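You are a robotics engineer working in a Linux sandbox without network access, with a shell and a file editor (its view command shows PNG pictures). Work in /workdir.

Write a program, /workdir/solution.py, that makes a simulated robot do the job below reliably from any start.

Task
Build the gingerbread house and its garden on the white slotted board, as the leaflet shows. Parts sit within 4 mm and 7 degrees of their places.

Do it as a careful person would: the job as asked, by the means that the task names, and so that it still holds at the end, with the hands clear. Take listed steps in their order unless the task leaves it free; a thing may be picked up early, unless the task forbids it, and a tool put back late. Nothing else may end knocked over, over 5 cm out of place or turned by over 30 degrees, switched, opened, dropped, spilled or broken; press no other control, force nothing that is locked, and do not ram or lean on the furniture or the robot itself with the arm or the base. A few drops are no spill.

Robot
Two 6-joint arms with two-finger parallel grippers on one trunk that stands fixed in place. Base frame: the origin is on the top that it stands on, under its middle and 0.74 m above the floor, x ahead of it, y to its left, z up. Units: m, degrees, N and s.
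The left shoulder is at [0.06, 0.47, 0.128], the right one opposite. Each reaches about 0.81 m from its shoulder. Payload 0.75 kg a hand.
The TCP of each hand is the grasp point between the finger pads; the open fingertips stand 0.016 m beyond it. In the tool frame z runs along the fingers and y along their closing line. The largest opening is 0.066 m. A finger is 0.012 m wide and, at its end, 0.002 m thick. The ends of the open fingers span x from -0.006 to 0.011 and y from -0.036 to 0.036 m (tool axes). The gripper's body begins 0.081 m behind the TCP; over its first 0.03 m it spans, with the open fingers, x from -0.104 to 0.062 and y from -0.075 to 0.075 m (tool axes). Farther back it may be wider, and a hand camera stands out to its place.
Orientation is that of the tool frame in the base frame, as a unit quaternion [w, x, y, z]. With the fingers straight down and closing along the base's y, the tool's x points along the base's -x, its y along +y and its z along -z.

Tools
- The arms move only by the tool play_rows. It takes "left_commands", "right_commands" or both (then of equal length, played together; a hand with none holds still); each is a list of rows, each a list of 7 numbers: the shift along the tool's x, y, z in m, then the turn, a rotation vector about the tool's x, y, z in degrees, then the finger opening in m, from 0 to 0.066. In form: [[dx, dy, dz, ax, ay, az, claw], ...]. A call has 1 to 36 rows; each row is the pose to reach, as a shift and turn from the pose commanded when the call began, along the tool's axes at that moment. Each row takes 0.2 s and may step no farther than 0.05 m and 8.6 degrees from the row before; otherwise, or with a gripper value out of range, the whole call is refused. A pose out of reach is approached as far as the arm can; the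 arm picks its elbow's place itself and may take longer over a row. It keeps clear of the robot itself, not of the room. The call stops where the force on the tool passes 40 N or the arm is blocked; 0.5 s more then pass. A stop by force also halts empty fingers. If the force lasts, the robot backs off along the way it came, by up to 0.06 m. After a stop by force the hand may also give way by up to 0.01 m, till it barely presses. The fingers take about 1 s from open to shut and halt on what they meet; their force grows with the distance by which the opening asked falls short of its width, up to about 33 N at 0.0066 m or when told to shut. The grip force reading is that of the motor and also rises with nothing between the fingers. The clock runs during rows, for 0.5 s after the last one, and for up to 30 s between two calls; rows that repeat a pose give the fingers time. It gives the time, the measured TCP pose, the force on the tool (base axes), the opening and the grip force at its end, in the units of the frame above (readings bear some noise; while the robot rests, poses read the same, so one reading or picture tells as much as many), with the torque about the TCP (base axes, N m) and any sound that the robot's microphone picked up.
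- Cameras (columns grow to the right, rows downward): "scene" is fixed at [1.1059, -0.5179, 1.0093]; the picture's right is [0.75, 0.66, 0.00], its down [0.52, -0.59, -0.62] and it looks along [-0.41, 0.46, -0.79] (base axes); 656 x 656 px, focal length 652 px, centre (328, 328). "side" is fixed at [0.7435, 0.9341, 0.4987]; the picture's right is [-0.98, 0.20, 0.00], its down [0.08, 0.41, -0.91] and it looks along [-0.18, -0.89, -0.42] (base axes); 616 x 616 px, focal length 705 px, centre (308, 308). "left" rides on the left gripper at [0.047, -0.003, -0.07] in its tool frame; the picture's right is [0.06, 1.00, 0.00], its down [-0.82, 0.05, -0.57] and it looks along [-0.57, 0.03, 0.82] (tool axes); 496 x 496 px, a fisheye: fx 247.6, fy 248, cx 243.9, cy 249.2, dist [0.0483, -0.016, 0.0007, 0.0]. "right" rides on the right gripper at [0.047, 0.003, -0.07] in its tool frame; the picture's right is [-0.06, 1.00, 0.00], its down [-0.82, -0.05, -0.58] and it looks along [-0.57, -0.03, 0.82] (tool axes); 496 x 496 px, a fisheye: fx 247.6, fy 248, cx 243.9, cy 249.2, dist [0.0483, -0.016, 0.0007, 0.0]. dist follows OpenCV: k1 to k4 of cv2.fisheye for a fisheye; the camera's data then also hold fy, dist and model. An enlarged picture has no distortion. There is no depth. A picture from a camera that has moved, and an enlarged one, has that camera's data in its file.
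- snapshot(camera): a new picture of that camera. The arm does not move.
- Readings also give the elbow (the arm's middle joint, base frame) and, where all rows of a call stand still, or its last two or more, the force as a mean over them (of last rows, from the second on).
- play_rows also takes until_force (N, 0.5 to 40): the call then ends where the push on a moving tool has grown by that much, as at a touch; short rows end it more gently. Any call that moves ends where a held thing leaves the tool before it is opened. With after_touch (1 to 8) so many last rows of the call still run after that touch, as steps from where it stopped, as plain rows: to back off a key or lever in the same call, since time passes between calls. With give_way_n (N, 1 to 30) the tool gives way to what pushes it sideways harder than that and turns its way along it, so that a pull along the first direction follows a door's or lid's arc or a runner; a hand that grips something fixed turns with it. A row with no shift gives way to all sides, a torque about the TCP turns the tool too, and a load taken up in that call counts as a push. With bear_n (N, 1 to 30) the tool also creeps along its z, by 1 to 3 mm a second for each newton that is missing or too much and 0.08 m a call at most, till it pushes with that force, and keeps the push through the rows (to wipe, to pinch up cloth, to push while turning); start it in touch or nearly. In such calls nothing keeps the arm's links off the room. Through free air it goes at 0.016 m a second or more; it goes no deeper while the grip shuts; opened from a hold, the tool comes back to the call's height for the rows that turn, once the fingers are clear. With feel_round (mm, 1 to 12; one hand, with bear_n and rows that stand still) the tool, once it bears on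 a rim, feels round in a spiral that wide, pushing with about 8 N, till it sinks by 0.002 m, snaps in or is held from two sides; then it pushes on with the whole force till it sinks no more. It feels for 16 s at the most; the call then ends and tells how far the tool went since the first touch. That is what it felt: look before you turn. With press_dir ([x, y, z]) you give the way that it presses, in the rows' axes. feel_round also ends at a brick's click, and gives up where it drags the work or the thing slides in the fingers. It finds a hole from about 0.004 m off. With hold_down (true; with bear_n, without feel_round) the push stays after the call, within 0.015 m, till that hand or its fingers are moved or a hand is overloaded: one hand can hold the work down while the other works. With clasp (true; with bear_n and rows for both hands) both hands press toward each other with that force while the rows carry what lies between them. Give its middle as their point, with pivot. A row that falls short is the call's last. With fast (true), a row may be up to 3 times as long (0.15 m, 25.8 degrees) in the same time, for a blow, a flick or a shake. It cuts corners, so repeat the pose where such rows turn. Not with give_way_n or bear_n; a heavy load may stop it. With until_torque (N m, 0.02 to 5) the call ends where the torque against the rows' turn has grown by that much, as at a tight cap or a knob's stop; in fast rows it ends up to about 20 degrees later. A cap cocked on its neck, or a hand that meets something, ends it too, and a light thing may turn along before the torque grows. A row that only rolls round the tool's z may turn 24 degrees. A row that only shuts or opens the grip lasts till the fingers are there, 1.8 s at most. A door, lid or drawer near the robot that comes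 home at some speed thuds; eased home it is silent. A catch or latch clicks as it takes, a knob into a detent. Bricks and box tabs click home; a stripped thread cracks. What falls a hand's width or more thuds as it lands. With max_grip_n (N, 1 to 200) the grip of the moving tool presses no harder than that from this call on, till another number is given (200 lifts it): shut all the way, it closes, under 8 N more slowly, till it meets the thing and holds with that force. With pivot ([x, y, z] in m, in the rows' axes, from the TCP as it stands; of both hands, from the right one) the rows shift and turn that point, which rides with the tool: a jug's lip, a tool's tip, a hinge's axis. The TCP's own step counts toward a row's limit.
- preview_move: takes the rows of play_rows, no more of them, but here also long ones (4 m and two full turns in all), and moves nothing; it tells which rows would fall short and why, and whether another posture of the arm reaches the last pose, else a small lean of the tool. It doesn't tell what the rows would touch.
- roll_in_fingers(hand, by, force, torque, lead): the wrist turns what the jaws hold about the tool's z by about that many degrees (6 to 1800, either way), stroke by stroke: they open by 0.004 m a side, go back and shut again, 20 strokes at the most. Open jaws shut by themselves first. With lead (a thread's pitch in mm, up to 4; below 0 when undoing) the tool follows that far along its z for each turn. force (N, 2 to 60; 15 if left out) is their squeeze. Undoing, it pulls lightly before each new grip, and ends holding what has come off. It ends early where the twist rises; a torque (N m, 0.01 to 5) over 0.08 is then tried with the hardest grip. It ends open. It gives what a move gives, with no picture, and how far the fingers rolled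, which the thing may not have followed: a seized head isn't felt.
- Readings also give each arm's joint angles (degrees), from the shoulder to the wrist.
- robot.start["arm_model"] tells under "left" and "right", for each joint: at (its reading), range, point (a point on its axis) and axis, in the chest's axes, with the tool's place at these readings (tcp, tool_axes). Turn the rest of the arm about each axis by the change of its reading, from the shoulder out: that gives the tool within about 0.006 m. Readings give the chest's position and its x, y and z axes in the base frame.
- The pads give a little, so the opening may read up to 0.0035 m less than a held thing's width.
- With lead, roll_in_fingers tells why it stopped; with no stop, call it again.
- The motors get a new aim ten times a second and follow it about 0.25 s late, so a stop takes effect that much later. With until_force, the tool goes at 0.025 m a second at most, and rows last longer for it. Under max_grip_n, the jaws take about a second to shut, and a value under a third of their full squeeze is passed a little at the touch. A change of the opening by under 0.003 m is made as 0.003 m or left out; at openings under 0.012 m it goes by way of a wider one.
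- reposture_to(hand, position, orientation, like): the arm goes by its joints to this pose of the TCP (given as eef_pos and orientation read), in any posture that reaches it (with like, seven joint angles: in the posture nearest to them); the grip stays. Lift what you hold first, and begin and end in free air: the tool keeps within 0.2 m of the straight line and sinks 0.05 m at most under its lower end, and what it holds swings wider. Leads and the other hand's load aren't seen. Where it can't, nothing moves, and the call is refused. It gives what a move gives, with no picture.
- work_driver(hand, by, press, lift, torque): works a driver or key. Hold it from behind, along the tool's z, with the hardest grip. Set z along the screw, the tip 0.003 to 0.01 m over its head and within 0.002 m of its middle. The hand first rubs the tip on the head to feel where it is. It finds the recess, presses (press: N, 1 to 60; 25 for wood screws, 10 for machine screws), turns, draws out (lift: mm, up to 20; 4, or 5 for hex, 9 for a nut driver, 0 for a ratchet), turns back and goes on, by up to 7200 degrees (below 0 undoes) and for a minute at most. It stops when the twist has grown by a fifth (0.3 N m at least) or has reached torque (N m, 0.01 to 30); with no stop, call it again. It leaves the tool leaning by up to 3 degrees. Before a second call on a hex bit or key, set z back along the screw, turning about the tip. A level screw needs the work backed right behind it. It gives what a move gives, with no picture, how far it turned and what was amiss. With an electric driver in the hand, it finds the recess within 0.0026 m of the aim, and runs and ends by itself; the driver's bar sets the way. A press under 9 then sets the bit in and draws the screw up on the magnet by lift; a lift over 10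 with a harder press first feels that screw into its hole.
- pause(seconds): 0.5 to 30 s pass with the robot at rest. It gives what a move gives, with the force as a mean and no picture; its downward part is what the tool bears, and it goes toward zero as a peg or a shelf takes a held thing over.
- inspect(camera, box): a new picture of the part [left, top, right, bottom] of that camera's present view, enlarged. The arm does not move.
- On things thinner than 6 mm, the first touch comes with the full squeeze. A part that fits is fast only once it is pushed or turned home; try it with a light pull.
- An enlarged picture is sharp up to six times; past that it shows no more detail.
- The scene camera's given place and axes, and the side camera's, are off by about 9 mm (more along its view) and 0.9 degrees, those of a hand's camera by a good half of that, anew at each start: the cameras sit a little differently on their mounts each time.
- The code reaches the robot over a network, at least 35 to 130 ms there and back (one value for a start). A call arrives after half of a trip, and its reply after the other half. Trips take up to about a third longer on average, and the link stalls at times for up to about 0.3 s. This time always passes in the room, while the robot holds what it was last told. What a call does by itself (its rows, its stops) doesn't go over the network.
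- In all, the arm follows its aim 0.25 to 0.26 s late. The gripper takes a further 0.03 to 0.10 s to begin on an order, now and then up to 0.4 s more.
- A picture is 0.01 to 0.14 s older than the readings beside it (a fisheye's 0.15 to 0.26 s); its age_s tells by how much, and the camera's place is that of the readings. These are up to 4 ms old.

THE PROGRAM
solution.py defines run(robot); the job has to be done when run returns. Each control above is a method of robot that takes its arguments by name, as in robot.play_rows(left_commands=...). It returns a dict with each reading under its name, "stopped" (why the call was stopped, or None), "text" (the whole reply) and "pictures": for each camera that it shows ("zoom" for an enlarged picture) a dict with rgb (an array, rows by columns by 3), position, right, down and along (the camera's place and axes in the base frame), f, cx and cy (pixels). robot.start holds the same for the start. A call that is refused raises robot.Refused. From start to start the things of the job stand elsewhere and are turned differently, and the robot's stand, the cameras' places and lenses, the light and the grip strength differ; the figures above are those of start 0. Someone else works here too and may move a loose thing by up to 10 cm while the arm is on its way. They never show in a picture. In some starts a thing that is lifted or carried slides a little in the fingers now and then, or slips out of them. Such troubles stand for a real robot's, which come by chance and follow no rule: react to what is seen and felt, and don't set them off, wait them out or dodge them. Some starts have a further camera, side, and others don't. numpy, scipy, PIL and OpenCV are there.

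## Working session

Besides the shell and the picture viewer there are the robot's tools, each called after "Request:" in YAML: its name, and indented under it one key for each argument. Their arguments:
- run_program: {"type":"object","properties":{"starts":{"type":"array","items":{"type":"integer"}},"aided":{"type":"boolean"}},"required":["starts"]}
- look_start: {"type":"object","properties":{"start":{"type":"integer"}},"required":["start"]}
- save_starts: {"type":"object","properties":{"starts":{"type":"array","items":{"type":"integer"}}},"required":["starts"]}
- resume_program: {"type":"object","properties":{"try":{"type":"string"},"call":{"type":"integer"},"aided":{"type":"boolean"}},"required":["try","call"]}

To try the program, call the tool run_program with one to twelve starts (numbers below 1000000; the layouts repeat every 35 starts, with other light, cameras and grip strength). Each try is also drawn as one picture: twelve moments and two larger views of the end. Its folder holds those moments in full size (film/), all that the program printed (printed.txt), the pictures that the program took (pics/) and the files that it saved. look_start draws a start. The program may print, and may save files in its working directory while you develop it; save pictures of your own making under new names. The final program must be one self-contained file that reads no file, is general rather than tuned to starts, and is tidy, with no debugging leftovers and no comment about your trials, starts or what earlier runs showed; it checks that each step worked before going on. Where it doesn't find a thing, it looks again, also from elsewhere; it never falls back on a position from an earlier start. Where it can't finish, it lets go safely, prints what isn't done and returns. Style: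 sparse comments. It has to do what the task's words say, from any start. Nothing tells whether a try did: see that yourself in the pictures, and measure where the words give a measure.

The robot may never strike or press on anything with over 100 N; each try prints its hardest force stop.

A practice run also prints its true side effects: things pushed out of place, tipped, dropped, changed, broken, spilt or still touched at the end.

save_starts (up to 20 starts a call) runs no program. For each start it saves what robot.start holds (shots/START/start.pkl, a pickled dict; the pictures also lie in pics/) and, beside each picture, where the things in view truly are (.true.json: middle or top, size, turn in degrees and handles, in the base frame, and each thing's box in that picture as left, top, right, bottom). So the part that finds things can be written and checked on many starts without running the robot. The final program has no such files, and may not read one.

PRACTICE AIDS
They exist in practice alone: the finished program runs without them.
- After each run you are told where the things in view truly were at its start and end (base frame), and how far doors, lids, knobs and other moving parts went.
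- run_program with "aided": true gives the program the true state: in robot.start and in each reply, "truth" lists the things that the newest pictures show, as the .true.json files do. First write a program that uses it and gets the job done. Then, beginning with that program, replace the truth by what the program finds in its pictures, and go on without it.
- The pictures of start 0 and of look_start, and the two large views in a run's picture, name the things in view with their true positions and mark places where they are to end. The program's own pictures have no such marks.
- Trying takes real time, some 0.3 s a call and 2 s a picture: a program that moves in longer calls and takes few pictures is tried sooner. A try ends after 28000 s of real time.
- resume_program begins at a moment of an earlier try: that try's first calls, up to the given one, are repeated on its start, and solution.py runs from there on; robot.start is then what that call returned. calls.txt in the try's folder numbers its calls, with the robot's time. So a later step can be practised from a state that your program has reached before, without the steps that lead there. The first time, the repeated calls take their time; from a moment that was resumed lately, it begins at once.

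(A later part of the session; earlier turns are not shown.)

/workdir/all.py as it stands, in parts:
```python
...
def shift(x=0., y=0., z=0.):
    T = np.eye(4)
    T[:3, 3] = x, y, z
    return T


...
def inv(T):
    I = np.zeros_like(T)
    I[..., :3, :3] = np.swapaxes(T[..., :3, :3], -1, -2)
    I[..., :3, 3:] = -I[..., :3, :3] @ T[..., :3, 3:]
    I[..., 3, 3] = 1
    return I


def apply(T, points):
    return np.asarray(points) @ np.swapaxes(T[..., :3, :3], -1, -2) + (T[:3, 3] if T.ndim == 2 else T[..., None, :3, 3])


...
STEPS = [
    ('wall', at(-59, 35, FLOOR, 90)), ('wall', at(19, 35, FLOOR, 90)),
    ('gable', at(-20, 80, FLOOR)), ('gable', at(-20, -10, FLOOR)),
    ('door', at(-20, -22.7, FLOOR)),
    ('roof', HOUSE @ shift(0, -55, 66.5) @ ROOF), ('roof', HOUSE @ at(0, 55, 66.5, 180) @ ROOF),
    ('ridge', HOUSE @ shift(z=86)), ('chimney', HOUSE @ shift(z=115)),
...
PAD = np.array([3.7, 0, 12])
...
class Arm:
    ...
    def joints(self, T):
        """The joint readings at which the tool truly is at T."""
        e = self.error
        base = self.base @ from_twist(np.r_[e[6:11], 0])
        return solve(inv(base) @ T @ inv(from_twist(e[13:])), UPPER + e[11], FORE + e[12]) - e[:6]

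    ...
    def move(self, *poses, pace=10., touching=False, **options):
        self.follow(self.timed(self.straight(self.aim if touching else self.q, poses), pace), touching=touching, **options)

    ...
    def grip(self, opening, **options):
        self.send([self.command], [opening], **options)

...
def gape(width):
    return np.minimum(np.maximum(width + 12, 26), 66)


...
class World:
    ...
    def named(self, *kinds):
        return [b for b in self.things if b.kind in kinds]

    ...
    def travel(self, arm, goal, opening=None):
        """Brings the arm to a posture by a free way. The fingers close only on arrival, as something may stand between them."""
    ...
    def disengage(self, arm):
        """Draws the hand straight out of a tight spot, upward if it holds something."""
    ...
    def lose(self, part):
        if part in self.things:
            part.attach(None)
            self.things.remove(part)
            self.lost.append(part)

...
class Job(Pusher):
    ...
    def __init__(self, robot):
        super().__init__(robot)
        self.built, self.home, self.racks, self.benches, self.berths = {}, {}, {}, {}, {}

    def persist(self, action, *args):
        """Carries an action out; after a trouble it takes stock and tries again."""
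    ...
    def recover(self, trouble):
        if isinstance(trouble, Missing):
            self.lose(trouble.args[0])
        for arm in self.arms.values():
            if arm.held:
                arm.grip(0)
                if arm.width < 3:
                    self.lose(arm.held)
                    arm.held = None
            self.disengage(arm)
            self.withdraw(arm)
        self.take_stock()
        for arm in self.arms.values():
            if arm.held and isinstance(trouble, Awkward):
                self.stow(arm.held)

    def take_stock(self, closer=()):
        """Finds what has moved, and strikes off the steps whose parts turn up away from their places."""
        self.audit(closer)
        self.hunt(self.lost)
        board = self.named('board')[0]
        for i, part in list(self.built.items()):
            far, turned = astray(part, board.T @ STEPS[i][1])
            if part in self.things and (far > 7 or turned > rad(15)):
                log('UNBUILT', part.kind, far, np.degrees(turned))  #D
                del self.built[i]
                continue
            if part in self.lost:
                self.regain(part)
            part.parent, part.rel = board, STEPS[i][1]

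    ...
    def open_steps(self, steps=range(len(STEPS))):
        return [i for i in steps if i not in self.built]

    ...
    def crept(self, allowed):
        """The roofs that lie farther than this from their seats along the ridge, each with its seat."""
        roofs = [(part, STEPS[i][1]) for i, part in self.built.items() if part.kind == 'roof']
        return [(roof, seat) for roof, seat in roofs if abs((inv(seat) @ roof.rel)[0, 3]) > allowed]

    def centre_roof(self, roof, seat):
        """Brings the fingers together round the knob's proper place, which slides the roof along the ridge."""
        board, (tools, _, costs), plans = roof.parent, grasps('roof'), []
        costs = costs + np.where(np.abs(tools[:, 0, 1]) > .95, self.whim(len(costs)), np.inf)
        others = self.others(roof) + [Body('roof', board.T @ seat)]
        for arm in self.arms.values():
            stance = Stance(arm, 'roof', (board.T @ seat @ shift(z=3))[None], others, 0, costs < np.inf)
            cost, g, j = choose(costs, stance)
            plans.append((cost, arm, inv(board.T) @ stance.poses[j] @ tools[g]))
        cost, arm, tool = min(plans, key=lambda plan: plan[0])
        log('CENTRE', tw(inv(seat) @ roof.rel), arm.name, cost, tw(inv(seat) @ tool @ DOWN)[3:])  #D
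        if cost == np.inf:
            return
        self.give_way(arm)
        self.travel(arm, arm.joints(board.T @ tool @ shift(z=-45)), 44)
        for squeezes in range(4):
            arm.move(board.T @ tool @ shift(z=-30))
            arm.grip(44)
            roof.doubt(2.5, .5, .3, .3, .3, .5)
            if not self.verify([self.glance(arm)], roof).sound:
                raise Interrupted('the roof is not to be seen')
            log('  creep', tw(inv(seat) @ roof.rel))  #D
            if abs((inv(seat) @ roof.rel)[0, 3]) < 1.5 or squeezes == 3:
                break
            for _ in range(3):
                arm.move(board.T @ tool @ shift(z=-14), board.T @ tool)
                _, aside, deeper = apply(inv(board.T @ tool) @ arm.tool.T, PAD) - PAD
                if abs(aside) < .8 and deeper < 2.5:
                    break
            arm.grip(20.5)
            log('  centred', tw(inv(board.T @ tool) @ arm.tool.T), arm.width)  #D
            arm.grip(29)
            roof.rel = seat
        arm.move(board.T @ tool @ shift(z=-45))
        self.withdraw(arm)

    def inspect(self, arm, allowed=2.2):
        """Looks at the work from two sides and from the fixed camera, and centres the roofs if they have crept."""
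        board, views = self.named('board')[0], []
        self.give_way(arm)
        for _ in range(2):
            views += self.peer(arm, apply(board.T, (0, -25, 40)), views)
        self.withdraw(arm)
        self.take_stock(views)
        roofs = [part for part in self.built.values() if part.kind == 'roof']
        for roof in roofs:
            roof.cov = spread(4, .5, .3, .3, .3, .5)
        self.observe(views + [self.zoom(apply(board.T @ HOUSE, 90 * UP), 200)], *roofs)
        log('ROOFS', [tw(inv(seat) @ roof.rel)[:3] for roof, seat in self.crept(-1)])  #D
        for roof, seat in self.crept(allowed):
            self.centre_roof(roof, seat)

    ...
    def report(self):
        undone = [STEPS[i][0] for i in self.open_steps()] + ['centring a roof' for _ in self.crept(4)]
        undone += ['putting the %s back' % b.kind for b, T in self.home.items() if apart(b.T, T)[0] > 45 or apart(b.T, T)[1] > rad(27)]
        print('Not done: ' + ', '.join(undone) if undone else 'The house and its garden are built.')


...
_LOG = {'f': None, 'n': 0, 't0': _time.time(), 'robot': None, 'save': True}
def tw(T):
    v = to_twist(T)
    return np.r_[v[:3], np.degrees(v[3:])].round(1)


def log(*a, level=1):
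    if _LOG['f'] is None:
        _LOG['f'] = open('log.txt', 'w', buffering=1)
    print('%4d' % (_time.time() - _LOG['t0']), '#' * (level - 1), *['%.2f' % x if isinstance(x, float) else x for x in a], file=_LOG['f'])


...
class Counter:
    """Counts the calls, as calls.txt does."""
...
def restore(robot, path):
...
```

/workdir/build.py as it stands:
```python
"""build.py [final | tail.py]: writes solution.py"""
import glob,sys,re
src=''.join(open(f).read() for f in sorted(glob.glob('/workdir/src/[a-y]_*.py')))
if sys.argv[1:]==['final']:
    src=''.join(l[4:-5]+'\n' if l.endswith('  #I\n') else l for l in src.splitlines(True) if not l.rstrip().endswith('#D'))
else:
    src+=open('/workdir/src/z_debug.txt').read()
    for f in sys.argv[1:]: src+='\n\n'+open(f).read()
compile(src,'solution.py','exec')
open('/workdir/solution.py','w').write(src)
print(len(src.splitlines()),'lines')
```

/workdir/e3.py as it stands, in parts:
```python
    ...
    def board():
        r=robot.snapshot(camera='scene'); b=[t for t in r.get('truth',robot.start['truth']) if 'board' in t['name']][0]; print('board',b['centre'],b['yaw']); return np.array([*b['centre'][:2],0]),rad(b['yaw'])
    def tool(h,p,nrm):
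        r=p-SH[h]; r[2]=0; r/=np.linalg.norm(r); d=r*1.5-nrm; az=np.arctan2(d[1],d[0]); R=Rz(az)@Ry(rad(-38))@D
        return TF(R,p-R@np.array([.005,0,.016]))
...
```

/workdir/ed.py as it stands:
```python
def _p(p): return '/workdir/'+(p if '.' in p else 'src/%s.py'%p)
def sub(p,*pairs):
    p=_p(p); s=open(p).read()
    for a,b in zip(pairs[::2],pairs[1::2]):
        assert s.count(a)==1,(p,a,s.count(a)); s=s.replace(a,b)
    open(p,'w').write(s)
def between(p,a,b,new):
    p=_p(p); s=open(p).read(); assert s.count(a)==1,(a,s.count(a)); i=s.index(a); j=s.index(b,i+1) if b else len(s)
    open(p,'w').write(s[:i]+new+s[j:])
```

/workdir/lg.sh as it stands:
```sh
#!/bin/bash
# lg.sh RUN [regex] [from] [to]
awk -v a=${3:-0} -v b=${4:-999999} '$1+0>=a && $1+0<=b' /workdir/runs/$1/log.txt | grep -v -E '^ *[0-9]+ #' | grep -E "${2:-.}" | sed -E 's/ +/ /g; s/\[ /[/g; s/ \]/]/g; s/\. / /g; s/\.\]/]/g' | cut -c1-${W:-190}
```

```bash
cd /workdir && cat > p.py <<'EOF'
from ed import *
sub('i_job',
"""                    self.lose(arm.held)
                    arm.held = None
            self.disengage(arm)
""","""                    self.lose(arm.held)
                    arm.held = None
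            elif arm.width > 3 and arm.reply[arm.name + '_grasp_force'] > 5:
                arm.grip(gape(arm.width))
            self.disengage(arm)
""",
"""        self.built, self.home, self.racks, self.benches, self.berths = {}, {}, {}, {}, {}
""","""        self.built, self.home, self.racks, self.benches, self.berths, self.unseen = {}, {}, {}, {}, {}, []
""",
"""        board = self.named('board')[0]
        for i, part in list(self.built.items()):
""","""        board, self.unseen = self.named('board')[0], [part for part in self.built.values() if part in self.lost]
        for i, part in list(self.built.items()):
""",
"""        roofs = [(part, STEPS[i][1]) for i, part in self.built.items() if part.kind == 'roof']
""","""        roofs = [(part, STEPS[i][1]) for i, part in self.built.items() if part.kind == 'roof' and part not in self.unseen]
""",
'''        """Brings the fingers together round the knob's proper place, which slides the roof along the ridge."""
''','''        """Slides the roof along the ridge by its knob. One finger does it as the hand closes, while the other stays clear."""
''',
"""        self.travel(arm, arm.joints(board.T @ tool @ shift(z=-45)), 44)
        for squeezes in range(4):
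            arm.move(board.T @ tool @ shift(z=-30))
            arm.grip(44)
""","""        self.travel(arm, arm.joints(board.T @ tool @ shift(z=-45)), 46)
        for nudges in range(4):
            arm.move(board.T @ tool @ shift(z=-30))
            arm.grip(46)
""",
"""            if abs((inv(seat) @ roof.rel)[0, 3]) < 1.5 or squeezes == 3:
                break
            for _ in range(3):
                arm.move(board.T @ tool @ shift(z=-14), board.T @ tool)
                _, aside, deeper = apply(inv(board.T @ tool) @ arm.tool.T, PAD) - PAD
                if abs(aside) < .8 and deeper < 2.5:
                    break
            arm.grip(20.5)
            log('  centred', tw(inv(board.T @ tool) @ arm.tool.T), arm.width)  #D
            arm.grip(29)
            roof.rel = seat
""","""            creep = (inv(seat) @ roof.rel)[0, 3]
            if abs(creep) < 1.5 or nudges == 3:
                break
            side = np.sign(creep * seat[:3, 0] @ tool[:3, 1])
            for _ in range(3):
                arm.move(*[board.T @ tool @ shift(0, -3.5 * side, z) for z in (-14, 0)])
                _, aside, deeper = apply(inv(board.T @ tool) @ arm.tool.T, PAD) - PAD
                if abs(aside * side + 3.5) < 1 and deeper < 2.5:
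                    break
            arm.grip(max(21 - 2 * aside * side, 25))
            log('  centred', side, aside, tw(inv(board.T @ tool) @ arm.tool.T), arm.width, arm.reply[arm.name + '_grasp_force'])  #D
            arm.grip(38)
            roof.rel = seat
""",
"""        roofs = [part for part in self.built.values() if part.kind == 'roof']
""","""        roofs = [roof for roof, _ in self.crept(-1)]
""",
"""        undone = [STEPS[i][0] for i in self.open_steps()] + ['centring a roof' for _ in self.crept(4)]
""","""        undone = [STEPS[i][0] for i in self.open_steps()] + ['%s (not seen in its place)' % part.kind for part in self.unseen]
        undone += ['centring a roof' for _ in self.crept(4)]
""")
EOF
python3 p.py; grep -n "def gape" -A3 src/*.py; cat x6.py; ls runs/027_start219/cp_* runs/027_start220/cp_*; grep CHECKPOINT runs/027_start219/log.txt runs/027_start220/log.txt | grep -E 'step8|step7'
```

```text
src/e_plan.py:124:def gape(width):
src/e_plan.py-125-    return np.minimum(np.maximum(width + 12, 26), 66)
src/e_plan.py-126-
src/e_plan.py-127-
RESUME = '/workdir/runs/025_start242/cp_trouble393.pkl'
_LOG.update(limit=5, row=5, budget=6000)


def run(robot):
    try:
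        robot = Counter(robot)
        job = restore(robot, RESUME)
        arm = job.arms['right']
        first = [Awkward('the chimney does not go in')]
        def step(*a):
            if first: raise first.pop()
            job.step(*a)
        job.persist(step, arm, BUILDING)
        job.build(arm, BUILDING)
    except Exception:
        log(traceback.format_exc()); print(traceback.format_exc()[-200:])
runs/027_start219/cp_bench_left.pkl
runs/027_start219/cp_bench_right.pkl
runs/027_start219/cp_built.pkl
runs/027_start219/cp_step0.pkl
runs/027_start219/cp_step1.pkl
runs/027_start219/cp_step10.pkl
runs/027_start219/cp_step11.pkl
runs/027_start219/cp_step12.pkl
runs/027_start219/cp_step13.pkl
runs/027_start219/cp_step14.pkl
runs/027_start219/cp_step15.pkl
runs/027_start219/cp_step16.pkl
runs/027_start219/cp_step17.pkl
runs/027_start219/cp_step18.pkl
runs/027_start219/cp_step19.pkl
runs/027_start219/cp_step2.pkl
runs/027_start219/cp_step3.pkl
runs/027_start219/cp_step4.pkl
runs/027_start219/cp_step5.pkl
runs/027_start219/cp_step6.pkl
runs/027_start219/cp_step7.pkl
runs/027_start219/cp_step8.pkl
runs/027_start219/cp_step9.pkl
runs/027_start219/cp_survey.pkl
runs/027_start219/cp_trouble174.pkl
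runs/027_start219/cp_trouble415.pkl
runs/027_start220/cp_bench_left.pkl
runs/027_start220/cp_bench_right.pkl
runs/027_start220/cp_built.pkl
runs/027_start220/cp_step0.pkl
runs/027_start220/cp_step1.pkl
runs/027_start220/cp_step10.pkl
runs/027_start220/cp_step11.pkl
runs/027_start220/cp_step12.pkl
runs/027_start220/cp_step13.pkl
runs/027_start220/cp_step14.pkl
runs/027_start220/cp_step15.pkl
runs/027_start220/cp_step16.pkl
runs/027_start220/cp_step17.pkl
runs/027_start220/cp_step18.pkl
runs/027_start220/cp_step19.pkl
runs/027_start220/cp_step2.pkl
runs/027_start220/cp_step3.pkl
runs/027_start220/cp_step4.pkl
runs/027_start220/cp_step5.pkl
runs/027_start220/cp_step6.pkl
runs/027_start220/cp_step7.pkl
runs/027_start220/cp_step8.pkl
runs/027_start220/cp_step9.pkl
runs/027_start220/cp_survey.pkl
runs/027_start220/cp_trouble316.pkl
runs/027_start219/log.txt: 891  CHECKPOINT step7 call 380 cpu 116 robot t 713.40
runs/027_start219/log.txt: 918  CHECKPOINT step8 call 398 cpu 118 robot t 739.90
runs/027_start220/log.txt: 738  CHECKPOINT step7 call 280 cpu 92 robot t 549.00
runs/027_start220/log.txt: 775  CHECKPOINT step8 call 298 cpu 94 robot t 579.50
runs/027_start220/log.txt:2552  CHECKPOINT step8 call 1033 cpu 406 robot t 2105.60
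```

```bash
cd /workdir && cat > x7.py <<'EOF'
RESUME = '/workdir/runs/027_start219/cp_step8.pkl'
_LOG.update(limit=5, row=5, budget=6000)


def run(robot):
    try:
        robot = Counter(robot)
        job = restore(robot, RESUME)
        job.unseen = []
        arm = job.arms['right']
        job.persist(job.inspect, arm)
        for d in (3, -3):
            for roof, seat in job.crept(-1):
                job.persist(job.centre_roof, roof, seat @ shift(d))
        job.persist(job.inspect, arm)
        job.persist(job.inspect, arm)
        job.report()
    except Exception:
        log(traceback.format_exc()); print(traceback.format_exc()[-200:])
EOF
python3 build.py x7.py
```

```text
2631 lines
```

Request:
resume_program:
  try: "027_start219"
  call: 398

```text
start 219: the program ran to its end; ended at 896 s after 99 calls; force stops 0; side effects: none; picture: runs/028_start219/film.png
truly, at the start (base frame, m): slotted house board middle [0.53, 0.04, 0.01], turned 90.0 degrees; gingerbread wall middle [0.483, -0.354, 0.041], turned 91.0 degrees; gingerbread wall middle [0.421, -0.178, 0.041], turned 91.0 degrees; gingerbread gable middle [0.481, -0.211, 0.056], turned 91.0 degrees; gingerbread gable middle [0.422, -0.321, 0.056], turned 91.0 degrees; chocolate door biscuit middle [0.541, -0.377, 0.034], turned 91.0 degrees; gingerbread roof middle [0.642, -0.305, 0.026], turned -3.0 degrees; gingerbread roof middle [0.652, -0.172, 0.026], turned -34.0 degrees; gingerbread ridge middle [0.539, -0.2, 0.026], turned 91.0 degrees; gingerbread chimney middle [0.366, -0.397, 0.012], turned 94.0 degrees; notched tree biscuit middle [0.44, 0.275, 0.047], turned 90.0 degrees; pointed tree biscuit middle [0.44, 0.385, 0.047], turned 90.0 degrees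; gingerbread man middle [0.548, 0.33, 0.038], turned 90.0 degrees; snowman biscuit middle [0.548, 0.41, 0.037], turned 90.0 degrees; gingerbread fence middle [0.602, 0.248, 0.027], turned 90.0 degrees; gingerbread fence middle [0.602, 0.33, 0.027], turned 90.0 degrees
truly, at the end (base frame, m): slotted house board middle [0.438, -0.174, 0.01], turned 91.0 degrees; gingerbread wall middle [0.405, -0.234, 0.042], turned -179.0 degrees; gingerbread wall middle [0.403, -0.155, 0.042], turned -179.0 degrees; gingerbread gable middle [0.358, -0.196, 0.057], turned 91.0 degrees; gingerbread gable middle [0.449, -0.193, 0.057], turned 91.0 degrees; chocolate door biscuit middle [0.461, -0.193, 0.035], turned -89.0 degrees; gingerbread roof middle [0.404, -0.157, 0.102], turned 1.0 degrees; gingerbread roof middle [0.403, -0.232, 0.102], turned 1.0 degrees; gingerbread ridge middle [0.403, -0.194, 0.113], turned -178.0 degrees; gingerbread chimney middle [0.404, -0.194, 0.138], turned 1.0 degrees; notched tree biscuit middle [0.397, 0.463, 0.047], turned 88.0 degrees; pointed tree biscuit middle [0.401, 0.573, 0.047], turned 88.0 degrees; gingerbread man middle [0.507, 0.514, 0.038], turned 88.0 degrees; snowman biscuit middle [0.51, 0.594, 0.037], turned 88.0 degrees; gingerbread fence middle [0.558, 0.43, 0.027], turned 88.0 degrees; gingerbread fence middle [0.561, 0.512, 0.027], turned 88.0 degrees
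Not done: notched tree, pointed tree, snowman, man, blue lollipop, red lollipop, green lollipop, fence, fence, fence, fence, putting the garden rack back, putting the house rack back, putting the board back
```

```bash
cd /workdir && W=200 ./lg.sh 028_start219 'ROOFS|CENTRE|creep|centred|TROUBLE|STOPPED'; sed -i 's/027_start219/027_start220/' x7.py; python3 build.py x7.py
```

```text
1005 ROOFS [array([-0.5, 0.2, 0]), array([2.3, 0.7, 0.2])]
1005 CENTRE [2.3 0.7 0.2 0.2 -0.2 0] right 0.90 [0 0 75]
1018 creep [2.2 0.5 0.2 0.4 -0 0]
1023 centred -1.00 2.50 [-0.1 2.6 1.3 -0.2 -0.1 -0.1] 26.00 0.10
1030 creep [0.8 0.5 0.3 0.3 -0.1 0.1]
1040 CENTRE [-3.5 0.2 0 -0.1 -0.1 0.1] right 1.34 [-13.1 17 74.2]
1050 creep [-3.5 0.6 0.4 0.2 0 -0.1]
1059 centred 1.00 -4.34 [0.1 -4.3 -0.5 -0 -0.1 0.1] 29.90 0.10
1065 creep [-1.1 0.5 0.5 0.4 0 -0.1]
1076 CENTRE [-2.2 0.5 0.3 0.3 -0.1 0.1] right 0.90 [0 0 75]
1086 creep [-2.4 0.5 0.4 0.6 -0.2 0.1]
1091 centred 1.00 -4.01 [0.8 -3.8 -0.2 0.1 -0 -0.1] 29.20 0.20
1099 creep [-0.4 0.6 0.4 0.4 -0.1 0]
1106 CENTRE [4.9 0.5 0.5 0.4 0 -0.1] right 1.39 [-13.1 17 74.2]
1118 creep [4.9 0.5 0.8 0.4 -0.2 -0]
1123 centred -1.00 3.82 [0.4 3.8 -0.4 -0.1 0.5 -0.1] 29.20 0.20
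1131 creep [1.4 0.5 0.6 0.3 -0.1 -0]
1138 CENTRE [5.6 0.6 0.4 0.4 -0.1 0] right 0.90 [0 0 75]
1147 creep [5.8 0.4 0.4 0.6 -0.1 0.1]
1151 centred -1.00 3.41 [0.9 3.8 1.2 0.1 0 -0.3] 28.30 0.70
1159 creep [1.5 0.5 0.3 0.5 -0.1 0]
1165 centred -1.00 3.52 [0.2 3 -1 0.2 -0.1 -0.1] 28.30 0.00
1172 creep [0.9 0.5 0.3 0.5 -0.1 0]
1208 ROOFS [array([-1.1, 0.3, 0.1]), array([-2 , 0.7, 0.2])]
1235 ROOFS [array([-1.1, 0.3, 0.1]), array([-1.9, 0.7, 0.2])]
2631 lines
```

Request:
resume_program:
  try: "027_start220"
  call: 298

```text
start 220: the program ran to its end; ended at 1974 s after 495 calls; force stops 0; side effects: none; picture: runs/029_start220/film.png
truly, at the start (base frame, m): slotted house board middle [0.5, 0.022, 0.01], turned 10.0 degrees; gingerbread wall middle [0.482, -0.355, 0.041], turned 86.0 degrees; gingerbread wall middle [0.434, -0.176, 0.041], turned 86.0 degrees; gingerbread gable middle [0.491, -0.212, 0.056], turned 86.0 degrees; gingerbread gable middle [0.424, -0.318, 0.056], turned 86.0 degrees; chocolate door biscuit middle [0.538, -0.383, 0.034], turned 86.0 degrees; gingerbread roof middle [0.653, -0.352, 0.026], turned 63.0 degrees; gingerbread roof middle [0.645, -0.169, 0.026], turned -175.0 degrees; gingerbread ridge middle [0.55, -0.206, 0.026], turned 86.0 degrees; gingerbread chimney middle [0.57, -0.302, 0.031], turned -171.0 degrees; notched tree biscuit middle [0.455, 0.267, 0.047], turned 100.0 degrees; pointed tree biscuit middle [0.436, 0.375, 0.047], turned 100.0 degrees; gingerbread man middle [0.552, 0.34, 0.038], turned 100.0 degrees; snowman biscuit middle [0.538, 0.419, 0.037], turned 100.0 degrees; gingerbread fence middle [0.619, 0.269, 0.027], turned 100.0 degrees; gingerbread fence middle [0.605, 0.35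, 0.027], turned 100.0 degrees
truly, at the end (base frame, m): slotted house board middle [0.445, -0.115, 0.01], turned -2.0 degrees; gingerbread wall middle [0.387, -0.079, 0.042], turned 88.0 degrees; gingerbread wall middle [0.465, -0.081, 0.042], turned -92.0 degrees; gingerbread gable middle [0.427, -0.034, 0.057], turned -2.0 degrees; gingerbread gable middle [0.425, -0.125, 0.057], turned 178.0 degrees; chocolate door biscuit middle [0.425, -0.137, 0.035], turned -2.0 degrees; gingerbread roof middle [0.389, -0.078, 0.102], turned -91.0 degrees; gingerbread roof middle [0.463, -0.082, 0.102], turned -91.0 degrees; gingerbread ridge middle [0.426, -0.079, 0.113], turned -91.0 degrees; gingerbread chimney middle [0.427, -0.08, 0.138], turned -91.0 degrees; notched tree biscuit middle [0.408, 0.4, 0.047], turned 92.0 degrees; pointed tree biscuit middle [0.405, 0.509, 0.047], turned 92.0 degrees; gingerbread man middle [0.514, 0.458, 0.038], turned 92.0 degrees; snowman biscuit middle [0.512, 0.538, 0.037], turned 91.0 degrees; gingerbread fence middle [0.57, 0.377, 0.027], turned 91.0 degrees; gingerbread fence middle [0.568, 0.459, 0.027], turned 91.0 degrees
Not done: notched tree, pointed tree, snowman, man, blue lollipop, red lollipop, green lollipop, fence, fence, fence, fence, putting the garden rack back, putting the house rack back, putting the board back
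```

```bash
cd /workdir && W=200 ./lg.sh 029_start220 'ROOFS|CENTRE|creep|centred|TROUBLE|STOPPED|UNBUILT|audit'
```

```text
 848 audit notched tree 0.06 174.00 0.09 -0.27
 853 audit pointed tree 0.10 168.00 0.10 -0.59
 858 audit fence 0.08 107.00 0.14 -0.50
 865 audit man 0.19 181.00 0.25 -0.53
 872 audit snowman 0.09 133.00 0.16 -0.56
 877 audit fence 0.05 105.00 0.09 -0.60
 883 audit fence 0.04 109.00 0.08 -0.59
 890 audit fence 0.02 112.00 0.07 -0.60
 897 audit blue lollipop 0.06 79.00 0.13 -0.42
 902 audit red lollipop 0.17 117.00 0.28 -0.35
 908 audit green lollipop 0.32 116.00 0.36 -0.11
 910 audit roof 0.35 314.00 0.75 0.06
1985 UNBUILT notched tree 479.05 86.56
1985 UNBUILT blue lollipop 531.46 0.45
1985 UNBUILT red lollipop 617.06 41.03
1985 UNBUILT green lollipop 577.26 40.71
1988 ROOFS [array([-2.3, 0.8, -0.5]), array([-1.1, 0.5, 0.2])]
1988 CENTRE [-2.3 0.8 -0.5 0.1 0.1 0.1] right 3.87 [-39 39 83.7]
2002 creep [-2.4 0.5 -0.4 -0.6 0.1 0.1]
2008 centred 1.00 1.03 [1.5 1.1 -4.2 0.1 -0 0.4] 24.80 0.00
2013 creep [-2.3 0.5 -0 -0.6 0.2 0]
2021 centred 1.00 0.42 [1.2 0.5 0.2 -0.1 0.1 0.3] 24.80 0.10
2028 creep [-2.1 0.7 0.1 -0.8 0.1 0.1]
2034 centred 1.00 -0.01 [1.1 0.1 1.7 -0.3 -0 0.3] 24.80 0.00
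2040 creep [-2 0.6 -0.2 -0.6 0.1 0.2]
2048 CENTRE [-5 0.6 -0.2 -0.6 0.1 0.2] right 4.71 [-39 39 83.7]
2058 creep [-4.9 0.7 0 -1.1 0.1 0.2]
2065 centred 1.00 0.36 [2.5 0.8 1.1 -0.3 -0.2 0.4] 24.80 0.00
2070 creep [-2.8 0.6 -0.1 -0.7 0.2 0.1]
2076 centred 1.00 2.31 [0.3 2.3 4.5 -0.9 -0.6 0.2] 24.80 0.10
2082 creep [-2.7 0.6 0 -0.8 0.2 0.1]
2089 centred 1.00 -0.29 [1.1 -0 0.5 -0 -0.1 0.4] 24.80 0.10
2094 creep [-1.8 0.6 -0 -0.5 0.1 0.1]
2102 CENTRE [-4.1 0.5 0.2 0.2 0.4 0.1] right 0.90 [0 0 75]
2111 creep [-4 0.6 0.3 0.5 0.2 0.3]
2120 centred 1.00 -10.19 [0.1 -10.3 1.6 -0.8 0.4 -0.3] 41.80 0.40
2128 creep [-0 0.8 0.3 0.4 -0.2 0.2]
2135 CENTRE [4.2 0.6 -0 -0.5 0.1 0.1] right 4.19 [-26.1 -34 -71.7]
2144 creep [4.2 0.9 0 -0.4 0.3 -0.1]
2151 centred 1.00 -1.47 [2.7 -0.9 3.6 0.3 1.5 -0.5] 24.80 0.00
2158 creep [3.4 0.8 -0.5 -0.1 -0 0.2]
2165 centred 1.00 -3.49 [2.3 -3.1 4 0.6 1 -0.2] 28.10 0.10
2171 creep [2.6 0.9 -0.1 -0.2 0.1 0.3]
2175 centred 1.00 -3.82 [1.3 -3.6 3.8 0.4 0.8 -0.2] 28.90 0.20
2182 creep [1.5 1 -0.1 0 0.2 0.1]
2188 CENTRE [6 0.8 0.3 0.4 -0.2 0.2] right 0.90 [0 0 75]
2197 creep [5.7 0.7 0.4 0.5 -0.3 0.2]
2205 centred -1.00 -4.53 [4.6 -3.5 3.2 -1.4 1 -0.8] 25.20 0.00
2212 creep [5.5 0.6 0.7 0.7 -0.2 0.2]
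2218 centred -1.00 -4.69 [8.6 -4.4 5.1 -0.7 0.9 -1.1] 25.20 0.10
2223 creep [5.5 0.6 0.6 0.6 -0.2 0.2]
2230 centred -1.00 -5.55 [9.6 -4.5 7.3 -0.4 0.8 -1.2] 25.20 0.30
2238 creep [1.6 0.7 0.4 0.4 -0.2 0.1]
2274 audit pointed tree 0.06 239.00 0.10 -0.47
2283 audit snowman 0.10 128.00 0.12 -0.53
2292 audit man 0.12 142.00 0.20 -0.49
2299 audit fence 0.07 111.00 0.27 -0.52
2306 audit fence 0.17 118.00 0.29 -0.60
2314 audit fence 0.15 116.00 0.29 -0.59
2321 audit fence 0.12 104.00 0.25 -0.59
3005 UNBUILT pointed tree 587.04 3.82
3005 UNBUILT snowman 239.90 100.81
3005 UNBUILT man 605.31 87.52
3005 UNBUILT fence 565.85 3.24
3005 UNBUILT fence 688.77 86.70
3005 UNBUILT fence 583.00 86.79
3005 UNBUILT fence 742.35 86.68
3008 ROOFS [array([-1.2, 0.9, -0.4]), array([-1 , 0.7, 0.4])]
3037 audit snowman 0.21 52.00 0.25 0.51
3047 ROOFS [array([-1.2, 0.9, -0.4]), array([-1 , 0.7, 0.4])]
```

```bash
cd /workdir && cat > p.py <<'EOF'
from ed import *
sub('i_job',"max(21 - 2 * aside * side, 25)","max(20 - 2 * aside * side, 25)")
EOF
python3 p.py; for r in runs/027_*; do echo $r; grep -E 'RIDGE|RESULT (ridge|chimney|roof)' $r/log.txt | sed 's/array//g' | cut -c1-210; done; W=200 ./lg.sh 027_start217 'laid|RESULT|TROUBLE|above|observe' 570 640
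```

```text
runs/027_start215
 640  RESULT roof [ 1.1 -0.8 -0.  -0.1 -0.1 -0. ] 0
 682  RESULT roof [-0.5  1.1 -0.5  1.  -0.4  0.2] 0
 730  RESULT ridge [-0.3  0.3 -0.1  0.1  0.4  0.4] 0
 740  RIDGE (291, ([0.4, 0. , 0. ])) (140, ([-0.2,  2.9,  3.8])) (95, ([3.1, 2.8, 3.8])) (164, ([ 0.8,  2.8, -3.8])) (120, ([-1.8,  3. , -3.8]))
 778  RESULT chimney [ 0.9  0.3 -0.1  0.3 -0.4 -0.1] 0
runs/027_start216
 661  RESULT roof [ 0.2 -0.8  0.   0.3  0.1 -0.2] 0
 693  RESULT roof [ 1.4  1.4  1.8  1.4 -0.2 -0.1] 0
 737  RESULT ridge [-0.2 -0.5  0.2 -0.2  0.1 -0. ] 0
 747  RIDGE (270, ([ 0.5, -0.1,  0. ])) (142, ([-1.1,  2.9,  3.8])) (72, ([2.5, 2.9, 3.8])) (131, ([ 1.7,  2.8, -3.8])) (99, ([-3.4,  2.7, -3.8]))
 787  RESULT chimney [ 0.2 -0.6 -0.3 -0.5  0.   0.4] 1
runs/027_start217
 603  RESULT roof [ 2.3 -0.2 -2.8  1.6 -1.3  0.5] 0
 656  RESULT roof [ 2.   0.8 -0.8  0.2 -0.1  0.2] 0
 710  RESULT ridge [ 0.6  0.8  0.1  0.7 -1.  -0.1] 0
 720  RIDGE (332, ([-0. , -0.6, -0. ])) (113, ([-1.7,  2.9,  3.8])) (61, ([2.6, 2.9, 3.8])) (172, ([ 1. ,  2.6, -3.8])) (79, ([-2.8,  2.6, -3.9]))
 754  RESULT chimney [ 0.7  3.1  2.4  4.2 -2.8  0.2] 0
runs/027_start218
 631  RESULT roof [-1.   1.7  0.   0.8 -0.3  0.7] 0
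 671  RESULT roof [ 0.2  0.6 -1.9  0.1 -1.2  0.4] 0
 714  RESULT ridge [-0.4  0.1 -0.8  0.4  0.2  0.1] 0
 723  RIDGE (257, ([-0.1, -0.2,  0.1])) (112, ([-0.8,  2.9,  3.9])) (83, ([3.1, 3. , 3.8])) (137, ([ 0.3,  2.9, -3.8])) (103, ([-0.2,  3. , -3.8]))
 765  RESULT chimney [-1.2  1.1 -1.3  0.6  0.4  0.3] 1
runs/027_start219
 803  RESULT roof [-0.3  0.6 -0.1 -0.1 -0.1 -0.2] 0
 837  RESULT roof [ 1.8  0.4 -1.  -0.1 -1.1  0.1] 0
 884  RESULT ridge [ 0.2 -0.5  0.3 -0.6  0.1  0.2] 0
 891  RIDGE (341, ([0.4, 0.2, 0.1])) (150, ([-0.8,  2.9,  3.8])) (107, ([2.6, 2.8, 3.8])) (150, ([ 1.6,  2.9, -3.8])) (83, ([-2.7,  2.9, -3.8]))
 918  RESULT chimney [-0.4 -0.2  0.1 -0.2 -0.1 -0. ] 0
runs/027_start220
 630  RESULT roof [ 1.4 -0.2 -1.8 -0.6  0.5  0.2] 0
 671  RESULT roof [-0.3  1.2 -0.9  0.9  0.1  0.2] 0
 726  RESULT ridge [ 0.7 -0.7 15.8 -8.1  1.5  0.3] 0
 738  RIDGE (300, ([-0.3, -0.6, -0. ])) (118, ([-2.8,  2.9,  3.8])) (87, ([0.2, 2.9, 3.8])) (134, ([ 1.3,  3. , -3.8])) (52, ([-1.7,  2.9, -3.8]))
 775  RESULT chimney [-0.7 -0.8 -0.8 -1.7  4.4 -0.1] 0
2552  RESULT chimney [-0.6 -1.2  1.1 -1.7  4.3 -0.5] 0
runs/027_start221
 625  RESULT roof [ 1.5 -1.  -0.1 -0.   0.2 -0.1] 0
 661  RESULT roof [ 0.4  0.6 -1.4 -0.  -1.1  0. ] 0
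 704  RESULT ridge [-0.9 -0.1  0.5 -0.5 -0.1  0.1] 0
 713  RIDGE (272, ([0.2, 0.1, 0. ])) (122, ([-1.5,  3.2,  3.8])) (71, ([2.8, 2.9, 3.8])) (137, ([ 0.6,  3. , -3.8])) (96, ([-2.1,  3. , -3.8]))
 746  RESULT chimney [ 0.1  0.7 -0.3  0.4 -0.4 -0.5] 0
runs/027_start222
 661  RESULT roof [ 0.4 -0.8 -0.3 -0.5 -0.2 -0.1] 0
 711  RESULT roof [-1.   1.  -0.7  0.8 -0.4  0.4] 0
 760  RESULT ridge [-0.5 -1.1  1.9 -1.7  0.5 -0.2] 0
 769  RIDGE (236, ([-0.2, -0.1, -0. ])) (130, ([-1.5,  3. ,  3.8])) (77, ([3.3, 2.9, 3.8])) (139, ([ 0. ,  2.8, -3.8])) (137, ([-0. ,  3. , -3.8]))
 812  RESULT chimney [ 0.3 -0.6 -0.1 -0.5 -0.5  0.2] 1
runs/027_start277
 814  RESULT roof [-0.5  0.9 -0.7  0.8 -0.1  0. ] 0
 860  RESULT roof [ 1.4  0.6  0.2 -1.  -0.3  0. ] 0
 913  RESULT ridge [ 0.3 -0.8  3.8 -0.8  0.8 -0. ] 0
 922  RIDGE (255, ([-0.2, -0.2, -0. ])) (202, ([-1.2,  3.1,  3.8])) (141, ([2.3, 3. , 3.8])) (190, ([ 0.9,  2.9, -3.8])) (152, ([-1.6,  3. , -3.8]))
 955  RESULT chimney [ 0.6  1.3 -0.3  2.  -0.   0.4] 0
runs/027_start308
 574  RESULT roof [-0.   0.7  0.8  0.1  0.1 -0.2] 0
 644  RESULT roof [-0.5 -0.9 -0.4 -0.4 -0.2 -0.2] 0
 687  RESULT ridge [-0.   0.  -0.3  0.1  0.6 -0.1] 0
 695  RIDGE (380, ([-0.2, -0.3, -0.1])) (173, ([-2.1,  2.9,  3.8])) (107, ([1.1, 2.9, 3.8])) (146, ([ 1.6,  2.9, -3.8])) (95, ([-2.9,  2.7, -3.8]))
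 730  RESULT chimney [-0.2 -0.  -0.  -0.2  0.3 -0. ] 0
 570 observe h share 0.92 479 | roof 0.79/123 [-0.3 0.6 -1 3.5 -0.9 0.7] rec 39
 586 observe hs share 0.77 584 | roof 0.67/165 [0.7 -0.3 0 -0.9 0 0.8] rec 40
 589 above [-0.6 2.5 4 0.3 0 0.2] 1.00
 592 laid [1.9 0.8 0.6 -0.1 -0.3 0.3] [-10.1, -4.9, 0.7]
 595 above [-0.8 4.4 4.2 -0 -0.3 -0.1] 1.00
 597 laid [-0.3 0.8 0.6 -0 -0.4 0.3] [-10.0, -5.2, 0.7]
 603 observe hs share 0.80 687 | roof 0.65/203 [2.6 -1.3 -3.3 1.6 -0.9 0.1] rec 41
 603 RESULT roof [2.3 -0.2 -2.8 1.6 -1.3 0.5] 0
 603 TROUBLE step Interrupted('the roof is not in its place') call 222 at ['step']
 607 observe s share 0.82 1430 rec 42
 611 observe ssss share 0.89 6020 rec 43
 615 observe h share 0.87 1000 rec 44
 619 observe h share 0.84 659 rec 45
 621 observe hhs share 0.87 2563 | roof 0.75/511 [-0.9 0.9 -0 -0.2 -0 -0] rec 46
 626 observe h share 0.93 228 | roof 0.88/116 [1.6 0.4 0.6 -1.5 -0.8 0.3] rec 47
```

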